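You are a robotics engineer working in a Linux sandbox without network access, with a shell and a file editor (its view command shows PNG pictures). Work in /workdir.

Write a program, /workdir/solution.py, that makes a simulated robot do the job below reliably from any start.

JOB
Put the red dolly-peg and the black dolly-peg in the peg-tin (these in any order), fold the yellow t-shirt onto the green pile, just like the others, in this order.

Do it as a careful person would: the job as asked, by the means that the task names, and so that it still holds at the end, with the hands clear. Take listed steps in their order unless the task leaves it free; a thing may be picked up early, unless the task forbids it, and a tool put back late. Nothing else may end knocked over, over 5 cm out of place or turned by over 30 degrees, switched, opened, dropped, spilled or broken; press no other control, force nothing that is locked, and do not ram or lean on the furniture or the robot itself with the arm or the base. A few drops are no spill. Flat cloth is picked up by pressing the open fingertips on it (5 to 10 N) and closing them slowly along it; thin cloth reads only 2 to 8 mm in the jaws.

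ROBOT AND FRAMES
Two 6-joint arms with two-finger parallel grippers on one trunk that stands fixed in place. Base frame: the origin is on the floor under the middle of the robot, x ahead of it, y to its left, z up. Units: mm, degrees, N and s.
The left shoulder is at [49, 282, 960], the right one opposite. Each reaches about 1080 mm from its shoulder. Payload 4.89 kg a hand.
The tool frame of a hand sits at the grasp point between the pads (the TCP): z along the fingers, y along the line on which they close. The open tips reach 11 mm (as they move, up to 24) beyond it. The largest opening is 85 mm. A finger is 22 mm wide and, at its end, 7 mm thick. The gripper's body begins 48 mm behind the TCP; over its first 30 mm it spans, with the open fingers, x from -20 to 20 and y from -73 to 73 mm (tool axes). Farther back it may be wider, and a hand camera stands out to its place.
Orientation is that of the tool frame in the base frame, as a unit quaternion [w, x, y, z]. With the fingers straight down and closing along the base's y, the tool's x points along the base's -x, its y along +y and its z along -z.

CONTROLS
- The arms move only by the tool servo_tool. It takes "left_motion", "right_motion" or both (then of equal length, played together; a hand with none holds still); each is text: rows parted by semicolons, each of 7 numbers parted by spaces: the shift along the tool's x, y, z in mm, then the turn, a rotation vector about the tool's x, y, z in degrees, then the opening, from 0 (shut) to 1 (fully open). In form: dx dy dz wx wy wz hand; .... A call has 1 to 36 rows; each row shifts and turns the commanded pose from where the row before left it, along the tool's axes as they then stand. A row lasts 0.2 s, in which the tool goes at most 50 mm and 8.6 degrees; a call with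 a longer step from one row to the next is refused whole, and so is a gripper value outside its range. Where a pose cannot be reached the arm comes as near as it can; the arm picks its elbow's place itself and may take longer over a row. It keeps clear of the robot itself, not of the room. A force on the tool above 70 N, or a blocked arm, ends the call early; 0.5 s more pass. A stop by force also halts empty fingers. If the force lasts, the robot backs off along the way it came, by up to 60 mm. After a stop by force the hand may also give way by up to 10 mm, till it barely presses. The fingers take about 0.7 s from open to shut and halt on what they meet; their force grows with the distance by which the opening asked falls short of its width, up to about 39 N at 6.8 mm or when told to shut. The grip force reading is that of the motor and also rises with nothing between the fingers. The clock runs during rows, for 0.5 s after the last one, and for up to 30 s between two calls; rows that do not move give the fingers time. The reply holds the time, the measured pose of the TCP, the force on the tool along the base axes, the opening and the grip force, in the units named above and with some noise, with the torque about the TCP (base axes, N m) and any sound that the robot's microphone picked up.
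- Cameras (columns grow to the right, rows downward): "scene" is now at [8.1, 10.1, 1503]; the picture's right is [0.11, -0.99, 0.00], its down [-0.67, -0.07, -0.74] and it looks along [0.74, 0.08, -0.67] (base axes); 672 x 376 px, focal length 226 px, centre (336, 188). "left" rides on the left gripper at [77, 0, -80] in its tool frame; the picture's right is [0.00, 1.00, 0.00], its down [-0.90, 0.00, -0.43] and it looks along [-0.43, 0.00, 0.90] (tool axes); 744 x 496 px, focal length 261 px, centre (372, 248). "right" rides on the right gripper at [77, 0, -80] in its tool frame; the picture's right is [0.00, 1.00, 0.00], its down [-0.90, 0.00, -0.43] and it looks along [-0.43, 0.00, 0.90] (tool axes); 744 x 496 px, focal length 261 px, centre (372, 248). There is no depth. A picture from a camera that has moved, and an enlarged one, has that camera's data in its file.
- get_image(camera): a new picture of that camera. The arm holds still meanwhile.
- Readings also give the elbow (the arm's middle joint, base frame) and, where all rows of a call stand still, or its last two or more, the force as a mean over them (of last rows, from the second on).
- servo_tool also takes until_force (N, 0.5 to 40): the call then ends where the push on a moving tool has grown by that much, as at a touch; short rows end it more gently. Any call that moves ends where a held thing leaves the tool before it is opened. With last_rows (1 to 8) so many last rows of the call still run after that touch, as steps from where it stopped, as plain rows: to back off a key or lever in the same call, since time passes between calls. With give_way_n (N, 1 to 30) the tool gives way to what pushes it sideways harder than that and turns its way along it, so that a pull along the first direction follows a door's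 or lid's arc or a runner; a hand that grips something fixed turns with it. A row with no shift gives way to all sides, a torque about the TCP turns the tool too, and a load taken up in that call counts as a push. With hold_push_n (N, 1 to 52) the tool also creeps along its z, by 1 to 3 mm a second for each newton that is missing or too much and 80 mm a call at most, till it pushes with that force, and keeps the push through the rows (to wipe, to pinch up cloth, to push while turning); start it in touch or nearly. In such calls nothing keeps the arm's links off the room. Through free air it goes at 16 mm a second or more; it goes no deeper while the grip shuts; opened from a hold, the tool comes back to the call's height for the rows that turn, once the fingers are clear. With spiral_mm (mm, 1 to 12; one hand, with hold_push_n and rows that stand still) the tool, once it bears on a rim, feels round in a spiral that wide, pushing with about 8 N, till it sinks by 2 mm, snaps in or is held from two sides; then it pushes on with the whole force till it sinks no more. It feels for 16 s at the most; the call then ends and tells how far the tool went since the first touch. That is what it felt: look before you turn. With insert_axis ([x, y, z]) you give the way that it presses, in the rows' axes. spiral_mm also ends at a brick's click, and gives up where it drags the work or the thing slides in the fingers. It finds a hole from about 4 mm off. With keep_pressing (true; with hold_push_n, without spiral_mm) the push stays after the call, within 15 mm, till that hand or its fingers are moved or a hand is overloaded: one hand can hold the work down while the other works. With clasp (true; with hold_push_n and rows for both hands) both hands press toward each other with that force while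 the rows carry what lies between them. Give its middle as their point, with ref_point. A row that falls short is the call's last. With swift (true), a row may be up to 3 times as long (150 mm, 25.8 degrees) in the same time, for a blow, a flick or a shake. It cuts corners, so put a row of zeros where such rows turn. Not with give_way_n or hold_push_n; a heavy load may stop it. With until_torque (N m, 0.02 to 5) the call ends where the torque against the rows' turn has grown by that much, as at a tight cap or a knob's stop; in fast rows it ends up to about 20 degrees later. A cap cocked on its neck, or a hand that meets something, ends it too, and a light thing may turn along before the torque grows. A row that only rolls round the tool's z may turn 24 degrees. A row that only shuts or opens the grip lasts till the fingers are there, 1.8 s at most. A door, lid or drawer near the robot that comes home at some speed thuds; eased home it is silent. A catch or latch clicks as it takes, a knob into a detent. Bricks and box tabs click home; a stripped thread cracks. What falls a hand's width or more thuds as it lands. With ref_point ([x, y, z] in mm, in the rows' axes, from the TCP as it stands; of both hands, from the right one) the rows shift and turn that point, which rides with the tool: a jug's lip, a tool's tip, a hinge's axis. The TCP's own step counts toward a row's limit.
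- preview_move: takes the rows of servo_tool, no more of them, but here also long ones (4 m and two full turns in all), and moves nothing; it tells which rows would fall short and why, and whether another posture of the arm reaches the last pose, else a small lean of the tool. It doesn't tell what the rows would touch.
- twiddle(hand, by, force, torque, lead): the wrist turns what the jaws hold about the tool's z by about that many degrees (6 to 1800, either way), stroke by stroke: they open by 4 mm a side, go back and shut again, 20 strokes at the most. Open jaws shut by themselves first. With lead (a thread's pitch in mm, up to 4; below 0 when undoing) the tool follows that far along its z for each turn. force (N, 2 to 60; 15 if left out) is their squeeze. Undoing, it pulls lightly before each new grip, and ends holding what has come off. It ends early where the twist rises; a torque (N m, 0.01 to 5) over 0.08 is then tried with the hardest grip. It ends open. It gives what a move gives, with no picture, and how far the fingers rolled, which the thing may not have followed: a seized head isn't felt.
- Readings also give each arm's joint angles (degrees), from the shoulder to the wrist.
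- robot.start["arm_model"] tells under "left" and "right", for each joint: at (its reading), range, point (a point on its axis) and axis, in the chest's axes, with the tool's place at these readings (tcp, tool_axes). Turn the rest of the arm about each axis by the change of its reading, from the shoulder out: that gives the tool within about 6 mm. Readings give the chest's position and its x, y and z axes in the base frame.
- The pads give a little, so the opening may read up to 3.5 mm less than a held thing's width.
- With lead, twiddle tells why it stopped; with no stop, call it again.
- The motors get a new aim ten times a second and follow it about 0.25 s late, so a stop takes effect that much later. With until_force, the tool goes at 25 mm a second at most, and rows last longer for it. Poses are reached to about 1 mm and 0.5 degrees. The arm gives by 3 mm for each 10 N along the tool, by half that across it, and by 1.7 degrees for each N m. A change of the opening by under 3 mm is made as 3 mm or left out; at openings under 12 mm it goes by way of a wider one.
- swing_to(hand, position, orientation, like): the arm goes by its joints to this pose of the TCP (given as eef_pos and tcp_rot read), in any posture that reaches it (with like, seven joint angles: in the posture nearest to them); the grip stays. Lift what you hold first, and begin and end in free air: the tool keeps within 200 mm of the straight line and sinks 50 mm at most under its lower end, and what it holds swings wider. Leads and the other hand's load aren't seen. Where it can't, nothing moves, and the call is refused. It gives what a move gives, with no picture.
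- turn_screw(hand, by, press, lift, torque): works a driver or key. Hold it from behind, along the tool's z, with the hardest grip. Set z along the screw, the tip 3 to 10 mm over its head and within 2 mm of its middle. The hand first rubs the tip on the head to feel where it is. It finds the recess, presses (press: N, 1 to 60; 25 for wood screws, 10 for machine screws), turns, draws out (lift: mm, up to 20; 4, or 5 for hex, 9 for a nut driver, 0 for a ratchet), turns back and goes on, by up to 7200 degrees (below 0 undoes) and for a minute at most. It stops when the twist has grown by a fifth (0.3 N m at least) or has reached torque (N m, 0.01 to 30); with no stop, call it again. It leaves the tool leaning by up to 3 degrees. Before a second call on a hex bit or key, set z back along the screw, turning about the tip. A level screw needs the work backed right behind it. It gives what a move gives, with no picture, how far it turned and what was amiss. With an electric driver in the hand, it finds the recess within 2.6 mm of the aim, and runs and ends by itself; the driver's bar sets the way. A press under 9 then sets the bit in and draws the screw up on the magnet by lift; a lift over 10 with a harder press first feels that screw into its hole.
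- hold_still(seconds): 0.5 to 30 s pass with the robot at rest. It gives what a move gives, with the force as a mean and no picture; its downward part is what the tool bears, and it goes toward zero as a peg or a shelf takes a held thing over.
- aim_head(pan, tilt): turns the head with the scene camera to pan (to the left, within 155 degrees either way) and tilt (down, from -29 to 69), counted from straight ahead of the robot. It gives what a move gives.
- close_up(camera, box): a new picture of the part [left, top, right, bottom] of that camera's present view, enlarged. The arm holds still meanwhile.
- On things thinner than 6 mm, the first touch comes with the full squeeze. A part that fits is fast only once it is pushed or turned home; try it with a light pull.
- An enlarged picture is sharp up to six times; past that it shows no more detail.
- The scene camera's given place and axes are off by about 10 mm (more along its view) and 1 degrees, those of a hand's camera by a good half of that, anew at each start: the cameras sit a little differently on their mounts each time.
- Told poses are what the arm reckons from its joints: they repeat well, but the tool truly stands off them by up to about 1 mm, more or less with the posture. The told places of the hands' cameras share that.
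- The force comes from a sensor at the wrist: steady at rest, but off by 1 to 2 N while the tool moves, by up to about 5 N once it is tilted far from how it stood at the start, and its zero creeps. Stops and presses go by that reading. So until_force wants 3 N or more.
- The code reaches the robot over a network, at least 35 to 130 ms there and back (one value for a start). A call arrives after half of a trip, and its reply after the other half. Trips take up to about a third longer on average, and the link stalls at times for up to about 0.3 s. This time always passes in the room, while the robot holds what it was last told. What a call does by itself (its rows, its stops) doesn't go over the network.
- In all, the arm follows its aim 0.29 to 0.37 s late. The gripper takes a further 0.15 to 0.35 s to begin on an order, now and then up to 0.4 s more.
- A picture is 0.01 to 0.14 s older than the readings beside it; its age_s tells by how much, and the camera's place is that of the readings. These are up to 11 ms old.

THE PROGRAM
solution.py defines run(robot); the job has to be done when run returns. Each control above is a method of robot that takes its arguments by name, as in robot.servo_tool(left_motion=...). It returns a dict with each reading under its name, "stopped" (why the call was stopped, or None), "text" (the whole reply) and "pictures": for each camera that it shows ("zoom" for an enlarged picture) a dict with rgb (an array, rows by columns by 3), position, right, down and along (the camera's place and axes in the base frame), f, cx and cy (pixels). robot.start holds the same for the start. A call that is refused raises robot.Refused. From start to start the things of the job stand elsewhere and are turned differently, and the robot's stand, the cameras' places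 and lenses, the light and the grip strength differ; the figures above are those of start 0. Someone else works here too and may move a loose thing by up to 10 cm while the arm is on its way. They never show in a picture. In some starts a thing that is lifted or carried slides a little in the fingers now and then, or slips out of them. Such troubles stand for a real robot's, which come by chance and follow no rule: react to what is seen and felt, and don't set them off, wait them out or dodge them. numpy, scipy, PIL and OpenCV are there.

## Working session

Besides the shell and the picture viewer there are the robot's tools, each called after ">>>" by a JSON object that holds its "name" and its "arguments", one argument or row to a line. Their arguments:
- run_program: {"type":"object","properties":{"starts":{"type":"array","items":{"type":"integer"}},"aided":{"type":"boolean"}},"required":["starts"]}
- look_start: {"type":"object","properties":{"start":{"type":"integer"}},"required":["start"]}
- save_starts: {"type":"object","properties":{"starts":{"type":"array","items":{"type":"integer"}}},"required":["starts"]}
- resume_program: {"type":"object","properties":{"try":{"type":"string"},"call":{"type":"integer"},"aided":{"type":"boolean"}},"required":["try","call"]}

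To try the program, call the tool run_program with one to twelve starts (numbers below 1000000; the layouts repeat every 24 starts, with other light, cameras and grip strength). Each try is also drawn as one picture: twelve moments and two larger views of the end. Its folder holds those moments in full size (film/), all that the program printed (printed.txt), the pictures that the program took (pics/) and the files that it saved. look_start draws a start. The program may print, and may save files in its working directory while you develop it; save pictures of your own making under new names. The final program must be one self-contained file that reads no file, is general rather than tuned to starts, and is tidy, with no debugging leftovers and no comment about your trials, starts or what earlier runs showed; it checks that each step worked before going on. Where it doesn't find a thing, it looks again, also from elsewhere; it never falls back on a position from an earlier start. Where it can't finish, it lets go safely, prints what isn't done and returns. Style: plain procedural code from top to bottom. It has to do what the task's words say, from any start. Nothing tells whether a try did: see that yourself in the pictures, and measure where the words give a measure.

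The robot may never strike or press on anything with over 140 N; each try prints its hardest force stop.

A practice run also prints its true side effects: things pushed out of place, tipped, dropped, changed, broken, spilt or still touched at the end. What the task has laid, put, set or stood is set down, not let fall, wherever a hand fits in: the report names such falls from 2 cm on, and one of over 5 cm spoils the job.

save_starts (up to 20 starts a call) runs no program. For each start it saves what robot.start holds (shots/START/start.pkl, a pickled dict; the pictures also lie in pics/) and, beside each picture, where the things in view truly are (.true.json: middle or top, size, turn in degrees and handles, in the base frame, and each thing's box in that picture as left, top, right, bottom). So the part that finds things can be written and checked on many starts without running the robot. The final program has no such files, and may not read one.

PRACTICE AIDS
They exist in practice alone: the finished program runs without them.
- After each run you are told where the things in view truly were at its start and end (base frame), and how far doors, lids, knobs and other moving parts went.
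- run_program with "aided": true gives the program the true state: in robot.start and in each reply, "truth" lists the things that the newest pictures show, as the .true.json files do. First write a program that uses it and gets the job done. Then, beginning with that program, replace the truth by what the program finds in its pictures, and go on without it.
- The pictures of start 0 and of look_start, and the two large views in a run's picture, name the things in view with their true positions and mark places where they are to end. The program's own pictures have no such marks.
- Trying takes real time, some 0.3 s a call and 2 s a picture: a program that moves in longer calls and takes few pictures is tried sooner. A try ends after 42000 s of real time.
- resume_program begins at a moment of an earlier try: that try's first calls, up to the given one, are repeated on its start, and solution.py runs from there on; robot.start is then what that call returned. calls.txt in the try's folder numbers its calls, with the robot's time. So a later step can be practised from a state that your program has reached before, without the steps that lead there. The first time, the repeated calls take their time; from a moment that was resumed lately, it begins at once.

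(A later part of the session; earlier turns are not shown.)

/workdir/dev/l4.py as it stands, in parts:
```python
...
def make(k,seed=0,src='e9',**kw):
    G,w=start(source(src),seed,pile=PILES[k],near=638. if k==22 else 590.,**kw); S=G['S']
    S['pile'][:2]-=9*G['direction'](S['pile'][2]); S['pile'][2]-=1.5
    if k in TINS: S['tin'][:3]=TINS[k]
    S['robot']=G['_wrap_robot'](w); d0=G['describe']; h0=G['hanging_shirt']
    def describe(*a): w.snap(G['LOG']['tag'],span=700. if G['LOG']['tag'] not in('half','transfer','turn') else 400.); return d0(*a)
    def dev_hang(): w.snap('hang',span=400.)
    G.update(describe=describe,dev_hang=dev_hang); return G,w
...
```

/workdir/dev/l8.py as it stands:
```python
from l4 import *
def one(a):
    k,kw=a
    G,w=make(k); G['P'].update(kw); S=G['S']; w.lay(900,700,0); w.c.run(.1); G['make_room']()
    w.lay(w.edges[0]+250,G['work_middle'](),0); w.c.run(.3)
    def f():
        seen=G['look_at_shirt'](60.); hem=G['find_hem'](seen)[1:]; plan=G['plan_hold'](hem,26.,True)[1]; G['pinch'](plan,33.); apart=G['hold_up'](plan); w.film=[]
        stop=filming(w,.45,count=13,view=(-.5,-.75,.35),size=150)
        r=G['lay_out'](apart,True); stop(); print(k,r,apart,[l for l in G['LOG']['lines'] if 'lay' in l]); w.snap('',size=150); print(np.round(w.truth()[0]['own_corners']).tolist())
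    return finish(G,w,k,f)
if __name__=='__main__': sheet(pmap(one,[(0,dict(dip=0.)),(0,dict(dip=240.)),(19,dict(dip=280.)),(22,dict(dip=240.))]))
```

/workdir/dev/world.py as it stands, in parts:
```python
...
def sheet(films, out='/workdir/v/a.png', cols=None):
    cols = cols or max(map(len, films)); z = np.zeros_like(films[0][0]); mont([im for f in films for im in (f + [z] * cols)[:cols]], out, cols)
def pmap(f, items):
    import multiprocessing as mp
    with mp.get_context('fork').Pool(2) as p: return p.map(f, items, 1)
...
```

View /workdir/v/a.png

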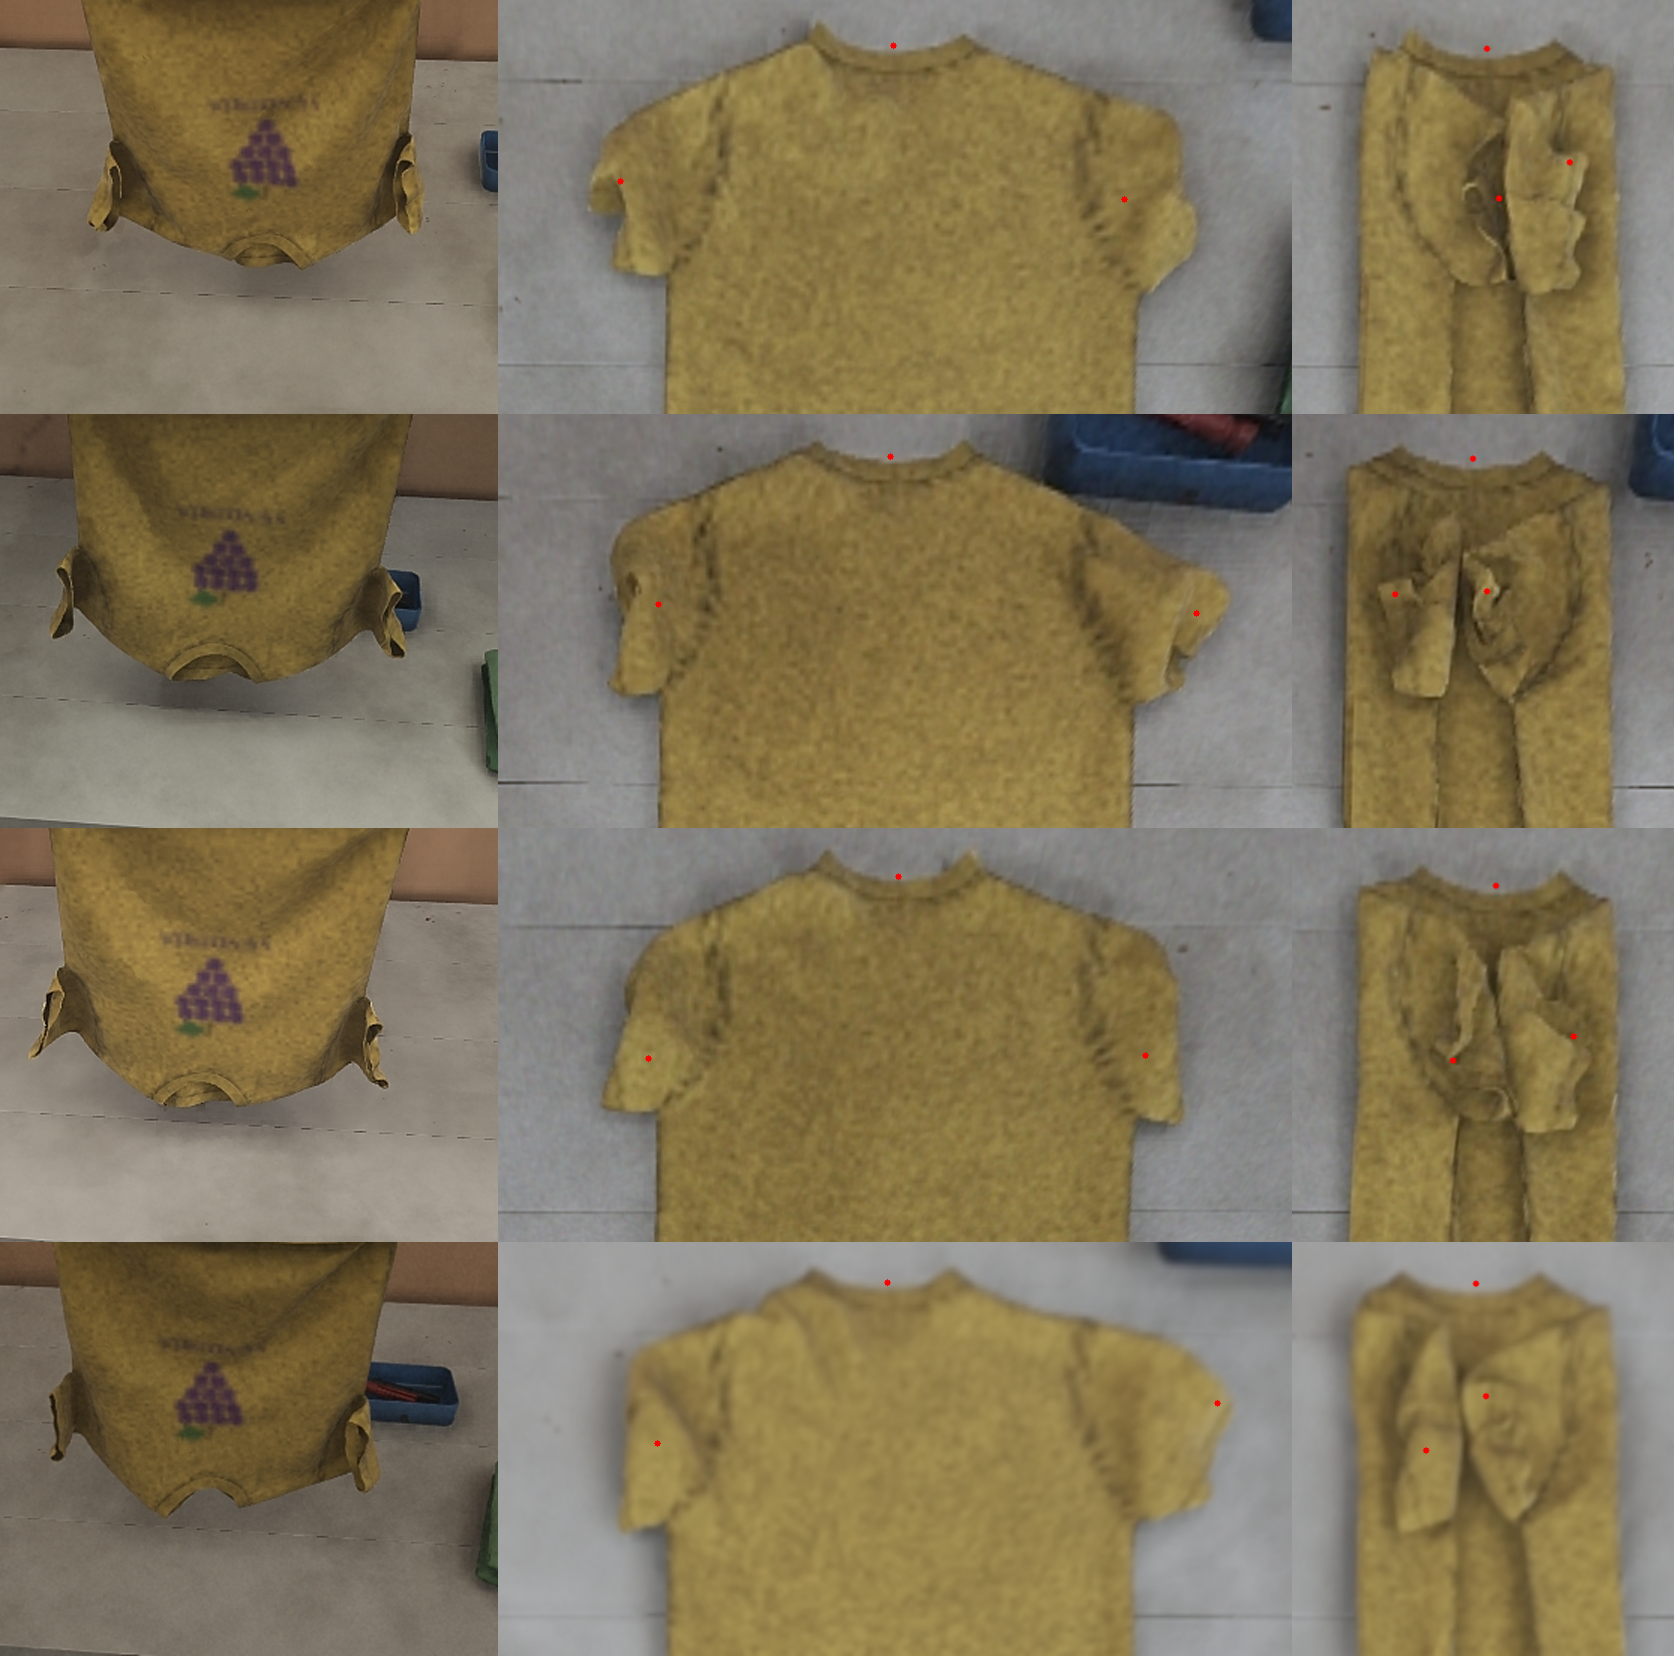

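```bash
cd /workdir && sed -n 135,185p dev/cloth.py && python3 - <<'EOF'
s=open('/workdir/dev/l8.py').read()
s=s.replace("k,kw=a","k,kw,bend=a").replace("make(k)","make(k,bend=bend)")
s=s[:s.index("if __name__")]+"if __name__=='__main__': sheet(pmap(one,[(0,dict(dip=0.),40.),(0,dict(dip=240.),40.),(0,dict(dip=0.),80.),(0,dict(dip=240.),80.)]))\n"
open('/workdir/dev/l8.py','w').write(s)
EOF
time python3 dev/l8.py
```

```text
            V[i] = (a - X0[i]) / DT
class Cloth:
    def __init__(s, spacing=20.0, bend=9.0, mu_table=0.6, mu_self=0.4, damp=2.0, soft=0.3, shear=0.1, dt=0.0008, untangle=True):
        U, T, area = mesh(spacing); s.U, s.T, s.dt, s.untangle = U, T, dt, untangle; N = len(U); pad = lambda a: np.ascontiguousarray(np.c_[a, np.zeros((len(a), 4 - a.shape[1]))])
        edges = {}
        for t in T:
            for k in range(3): edges.setdefault(tuple(sorted((t[k], t[k - 1]))), []).append(t[k - 2])
        E = np.array(list(edges), np.int64); E = np.ascontiguousarray(E[np.random.default_rng(0).permutation(len(E))]); B = []; K = []
        cot = lambda a, b: a @ b / abs(a[0] * b[1] - a[1] * b[0])
        for (i, j), o in edges.items():
            if len(o) == 2:
                e = U[j] - U[i]; c = [cot(e, U[o[0]] - U[i]), cot(e, U[o[1]] - U[i]), cot(-e, U[o[0]] - U[j]), cot(-e, U[o[1]] - U[j])]
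                A = sum(abs(e[0] * (U[k] - U[i])[1] - e[1] * (U[k] - U[i])[0]) / 2 for k in o)
                B.append((i, j, *o)); K.append(np.array([c[2] + c[3], c[0] + c[1], -c[0] - c[2], -c[1] - c[3]]) / np.sqrt(A))
        z = lambda *n: np.zeros(n); zi = lambda *n: np.zeros(n, np.int64); s.area = area.sum()
        s.e = e = dict(N=N, NT=len(T), NE=len(E), NB=len(B), U=pad(U), T=np.ascontiguousarray(T), E=E, B=np.array(B, np.int64), K=np.array(K), X=pad(np.c_[U, np.ones(N)]), X0=z(N, 4), V=z(N, 4), F=z(N, 4),
                 EL=np.linalg.norm(U[E[:, 0]] - U[E[:, 1]], axis=1), EC=pad(U[E].mean(1)), EM=z(len(E), 4), TC=pad(U[T].mean(1)), TR=np.linalg.norm(U[T] - U[T].mean(1, keepdims=True), axis=2).max(1),
                 SG=z(N * len(T)), ST=zi(N * len(T)), EG=z(len(E) ** 2), ET=zi(len(E) ** 2), FREE=zi(N), PR=zi(40000, 2), PS=z(40000), QR=zi(40000, 2), QS=z(40000), I=zi(8), GX=z(200, 4), GV=z(200, 4), GB=z(200, 4), GF=z(200, 4), GT=zi(200), BOX=z(3, 4),
                 P=np.array([bend ** 3 * 9810 / (s.area / N), 1 - damp * dt, mu_table, mu_self, soft, 0.01, -1e4, 98.0, 80.0]), NEAR2=float((0.9 * spacing) ** 2),
                 ALPHA=0.02, SLOP=1.7, PUSH=0.5, EK=np.where(np.abs(U[E[:, 0]] - U[E[:, 1]]).min(1) > 0.8 * spacing, shear, 1.0), MARGIN=8.0, THICK=3.0, DT=dt, GRAV=[0, 0, -9810.0, 0], UPV=[0, 0, 1.0, 0], BACK=[-1.0, 0, 0, 0])
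        e['BOX'][:] = [[5000, 0, 33, 0], [1, 0, 0, 0], [0, 1, 0, 0]]
        s.X = e['X'][:, :3]; s.V = e['V'][:, :3]; s.pairs = Jit(find_pairs, e); s.step = Jit(step, e)
    def run(s, seconds, targets=None):
        """Advance; the held points go straight to the targets. Returns the mean force (N) on each, for a 55 g shirt."""
        e = s.e; chunks = max(1, round(seconds / (10 * s.dt))); e['I'][0] = 10; n = e['I'][2]; e['GF'][:] = 0
        if n: e['GV'][:n, :3] = (targets - e['GX'][:n, :3]) / (10 * chunks)
        for _ in range(chunks):
            s.pairs(); s.step()
            if s.untangle and e['I'][4] % 25 == 0: s.crossings(True)
        return -e['GF'][:n, :3] / (10 * chunks) / s.dt ** 2 * 0.055 / len(s.U) / 1000
    def hold(s, tris, bary):
        e = s.e; n = e['I'][2] = len(tris)
        if n: e['GT'][:n] = tris; e['GB'][:n, :3] = bary; e['GX'][:n, :3] = s.at(tris, bary)
    def at(s, tris, bary): return (s.X[s.T[tris]] * np.asarray(bary)[..., None]).sum(1)
    def bary(s, P, q):
        a, b, c = (P[s.T[:, k]] for k in range(3)); cr = lambda a, b: a[:, 0] * b[:, 1] - a[:, 1] * b[:, 0]
        d = cr(b - a, c - a) + 1e-9; u = cr(q - a, c - a) / d; v = cr(b - a, q - a) / d
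        return np.stack([1 - u - v, u, v], 1)
    def material(s, uv):
        w = s.bary(s.U, np.asarray(uv, float)); t = w.min(1).argmax(); return t, w[t]
    def where(s, uv):
        t, w = s.material(uv); return s.at([t], [w])[0]
    def crossings(s, free=False):
        e = s.e; E = e['E']; X = s.X; a = X[s.T[:, 0]]; b = X[s.T[:, 1]] - a; c = X[s.T[:, 2]] - a; n = np.cross(b, c); p = X[E[:, 0]]; d = X[E[:, 1]] - p
        o = cKDTree(p + d / 2).sparse_distance_matrix(cKDTree(a + (b + c) / 3), 26, output_type='ndarray'); k, t = o['i'], o['j']
        ok = ~(E[k][:, :, None] == s.T[t][:, None]).any((1, 2)); k, t = k[ok], t[ok]; dt = lambda a, b: (a * b).sum(1)
        f = dt(a[t] - p[k], n[t]) / (dt(d[k], n[t]) + 1e-12); q = p[k] + d[k] * f[:, None] - a[t]; u = dt(np.cross(q, c[t]), n[t]) / dt(n[t], n[t]); v = dt(np.cross(b[t], q), n[t]) / dt(n[t], n[t])
        hit = (f > 0) & (f < 1) & (u > 0) & (v > 0) & (u + v < 1)
        if free:
            m = np.zeros(len(X), bool); m[E[k[hit]]] = True; m[s.T[t[hit]]] = True; m[s.T[m[s.T].sum(1) >= 2]] = True; e['FREE'][:] = m
        return int(hit.sum())
0 (array([780., 130.]), -89.0) 309.2655096255765 ['   lay (array([780., 130.]), -89.0) 309.3 150.0 False']
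[[296.0, -25.0, -2932.0], [257.0, -14.0, -2948.0], [290.0, -13.0, -2921.0], [271.0, -9.0, -2932.0]]
0 real 40 active 14 x 39402 []
0 (array([780., 130.]), -89.0) 309.2655096255765 ['   lay (array([780., 130.]), -89.0) 309.3 150.0 False']
[[296.0, -25.0, -2932.0], [257.0, -14.0, -2948.0], [290.0, -13.0, -2921.0], [271.0, -9.0, -2932.0]]
0 real 41 active 14 x 39402 []
f(**kw); LOG['n'] += 1
                         ~^^^^^^
  File "/workdir/dev/world.py", line 148, in servo_tool
    if np.linalg.norm(s.force[h]) > 12: s.warn.append(('pull', h, G['LOG']['tag'], int(np.linalg.norm(s.force[h]))))
                                                                                   ~~~^^^^^^^^^^^^^^^^^^^^^^^^^^^^
OverflowError: cannot convert float infinity to integer

f(**kw); LOG['n'] += 1
                         ~^^^^^^
  File "/workdir/dev/world.py", line 148, in servo_tool
    if np.linalg.norm(s.force[h]) > 12: s.warn.append(('pull', h, G['LOG']['tag'], int(np.linalg.norm(s.force[h]))))
                                                                                   ~~~^^^^^^^^^^^^^^^^^^^^^^^^^^^^
OverflowError: cannot convert float infinity to integer
numpy/linalg/_linalg.py:2792: RuntimeWarning: overflow encountered in dot
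  sqnorm = x.dot(x)
numpy/_core/numeric.py:1753: RuntimeWarning: overflow encountered in multiply
  multiply(a1, b2, out=cp0)
numpy/_core/numeric.py:1754: RuntimeWarning: overflow encountered in multiply
  tmp = np.multiply(a2, b1, out=...)
numpy/_core/numeric.py:1755: RuntimeWarning: invalid value encountered in subtract
  cp0 -= tmp
numpy/_core/numeric.py:1756: RuntimeWarning: overflow encountered in multiply
  multiply(a2, b0, out=cp1)
numpy/_core/numeric.py:1757: RuntimeWarning: overflow encountered in multiply
  multiply(a0, b2, out=tmp)
numpy/_core/numeric.py:1758: RuntimeWarning: invalid value encountered in subtract
  cp1 -= tmp
numpy/_core/numeric.py:1759: RuntimeWarning: overflow encountered in multiply
  multiply(a0, b1, out=cp2)
numpy/_core/numeric.py:1760: RuntimeWarning: overflow encountered in multiply
  multiply(a1, b0, out=tmp)
numpy/_core/numeric.py:1761: RuntimeWarning: invalid value encountered in subtract
  cp2 -= tmp
numpy/linalg/_linalg.py:2792: RuntimeWarning: overflow encountered in dot
  sqnorm = x.dot(x)
numpy/_core/numeric.py:1753: RuntimeWarning: overflow encountered in multiply
  multiply(a1, b2, out=cp0)
numpy/_core/numeric.py:1754: RuntimeWarning: overflow encountered in multiply
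  tmp = np.multiply(a2, b1, out=...)
numpy/_core/numeric.py:1755: RuntimeWarning: invalid value encountered in subtract
  cp0 -= tmp
numpy/_core/numeric.py:1756: RuntimeWarning: overflow encountered in multiply
  multiply(a2, b0, out=cp1)
numpy/_core/numeric.py:1757: RuntimeWarning: overflow encountered in multiply
  multiply(a0, b2, out=tmp)
numpy/_core/numeric.py:1758: RuntimeWarning: invalid value encountered in subtract
  cp1 -= tmp
numpy/_core/numeric.py:1759: RuntimeWarning: overflow encountered in multiply
  multiply(a0, b1, out=cp2)
numpy/_core/numeric.py:1760: RuntimeWarning: overflow encountered in multiply
  multiply(a1, b0, out=tmp)
numpy/_core/numeric.py:1761: RuntimeWarning: invalid value encountered in subtract
  cp2 -= tmp
multiprocessing.pool.RemoteTraceback: 
"""
Traceback (most recent call last):
  File "/workdir/dev/l8.py", line 10, in one
    return finish(G,w,k,f)
  File "/workdir/dev/l4.py", line 17, in finish
    print(name,'real',round(time.time()-t),'active',round(w.active),'x',w.c.crossings(),sorted(set(x[:3] for x in w.warn)),flush=True)
                                                                        ~~~~~~~~~~~~~^^
  File "/workdir/dev/cloth.py", line 179, in crossings
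    o = cKDTree(p + d / 2).sparse_distance_matrix(cKDTree(a + (b + c) / 3), 26, output_type='ndarray'); k, t = o['i'], o['j']
  File "scipy/spatial/_ckdtree.pyx", line 1536, in scipy.spatial._ckdtree.cKDTree.sparse_distance_matrix
ValueError: Encountering floating point overflow. The value of p too large for this dataset; For such large p, consider using the special case p=np.inf . 
"""

The above exception was the direct cause of the following exception:

Traceback (most recent call last):
  File "/workdir/dev/l8.py", line 11, in <module>
    if __name__=='__main__': sheet(pmap(one,[(0,dict(dip=0.),40.),(0,dict(dip=240.),40.),(0,dict(dip=0.),80.),(0,dict(dip=240.),80.)]))
                                   ~~~~^^^^^^^^^^^^^^^^^^^^^^^^^^^^^^^^^^^^^^^^^^^^^^^^^^^^^^^^^^^^^^^^^^^^^^^^^^^^^^^^^^^^^^^^^^^^^^^
  File "/workdir/dev/world.py", line 210, in pmap
    with mp.get_context('fork').Pool(2) as p: return p.map(f, items, 1)
                                                     ~~~~~^^^^^^^^^^^^^
ValueError: Encountering floating point overflow. The value of p too large for this dataset; For such large p, consider using the special case p=np.inf . 

real	0m42.313s
user	1m22.300s
sys	0m1.183s
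```

View /workdir/v/a.png

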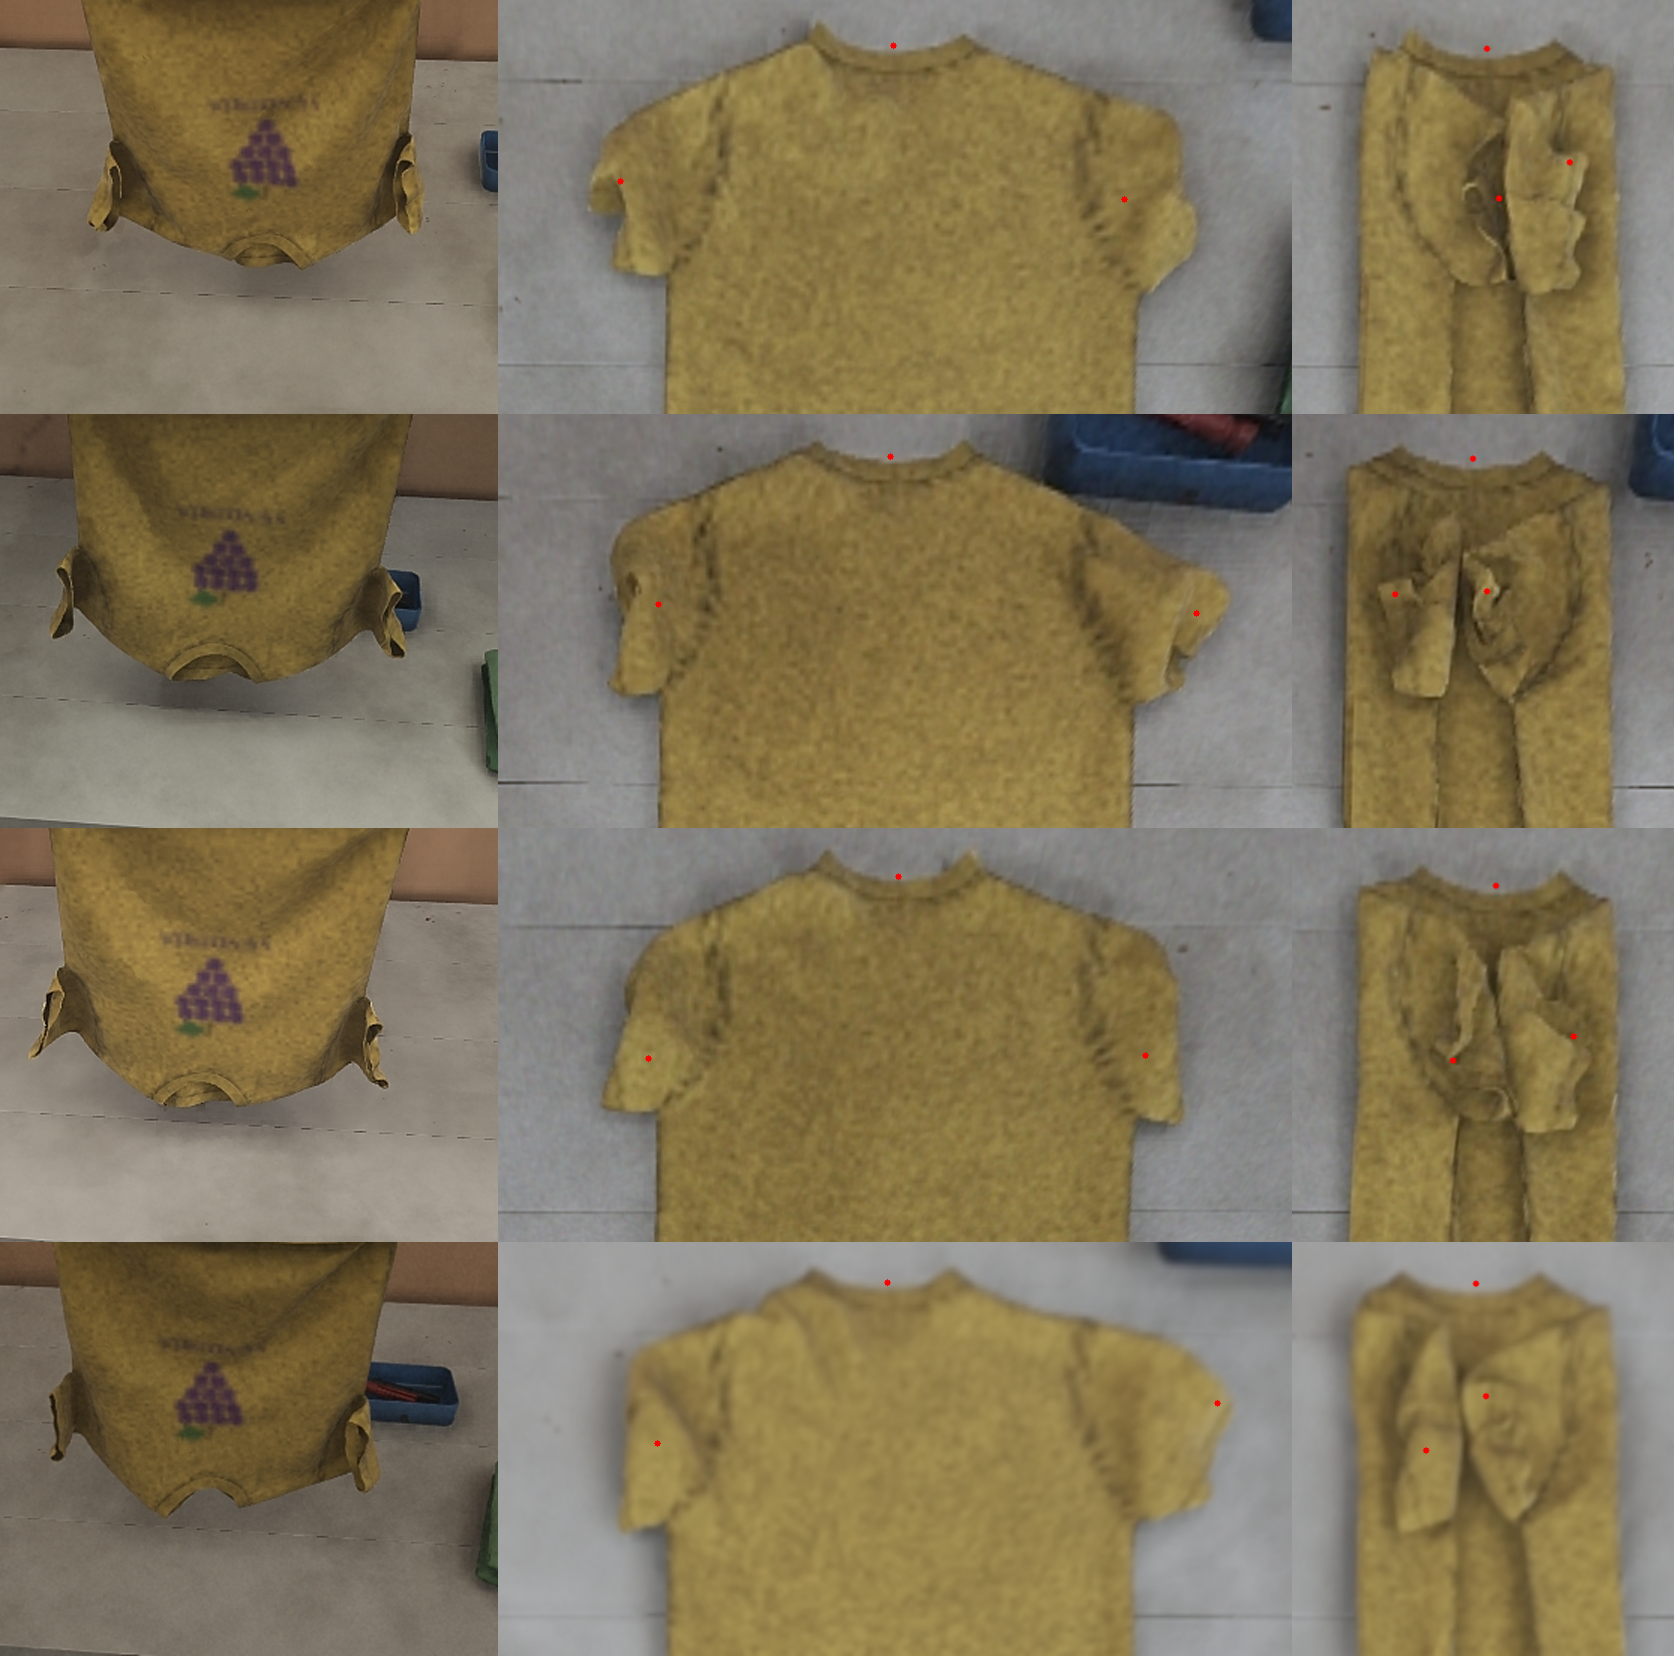

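```bash
cd /workdir && python3 - <<'EOF'
s=open('/workdir/dev/l8.py').read()
s=s.replace("make(k,bend=bend)","make(k,bend=bend,dt=.0004)")
s=s[:s.index("if __name__")]+"if __name__=='__main__': sheet(pmap(one,[(0,dict(dip=0.),20.),(0,dict(dip=240.),20.),(0,dict(dip=0.),24.),(0,dict(dip=240.),24.)]))\n"
open('/workdir/dev/l8.py','w').write(s)
EOF
time timeout 200 python3 dev/l8.py 2>&1 | tail -14 | cut -c1-200
```

```text
0 (array([620.,   0.]), np.float64(180.0)) 284.2816096985175 ['   lay (array([620.,   0.]), np.float64(180.0)) 284.3 375.3 True']
[[603.0, 153.0, 741.0], [612.0, -143.0, 742.0], [924.0, -234.0, 743.0], [925.0, 233.0, 743.0]]
0 real 8 active 11 x 0 []
0 (array([620.,  60.]), np.float64(180.0)) 284.2816096985175 ['   lay (array([620.,  60.]), np.float64(180.0)) 284.3 375.3 True']
[[603.0, 213.0, 741.0], [612.0, -83.0, 742.0], [926.0, -181.0, 741.0], [925.0, 294.0, 743.0]]
0 real 9 active 14 x 0 []
0 (array([620.,   0.]), np.float64(180.0)) 284.2816096985175 ['   lay (array([620.,   0.]), np.float64(180.0)) 284.3 372.6 True']
[[603.0, 153.0, 741.0], [603.0, -153.0, 741.0], [914.0, -197.0, 742.0], [954.0, 184.0, 741.0]]
0 real 7 active 11 x 0 []
0 (array([620.,  60.]), np.float64(180.0)) 284.2816096985175 ['   lay (array([620.,  60.]), np.float64(180.0)) 284.3 372.6 True']
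[[603.0, 213.0, 741.0], [603.0, -93.0, 741.0], [926.0, -136.0, 741.0], [927.0, 300.0, 741.0]]
0 real 9 active 14 x 0 []
real	0m19.072s
user	0m34.503s
sys	0m0.345s
```

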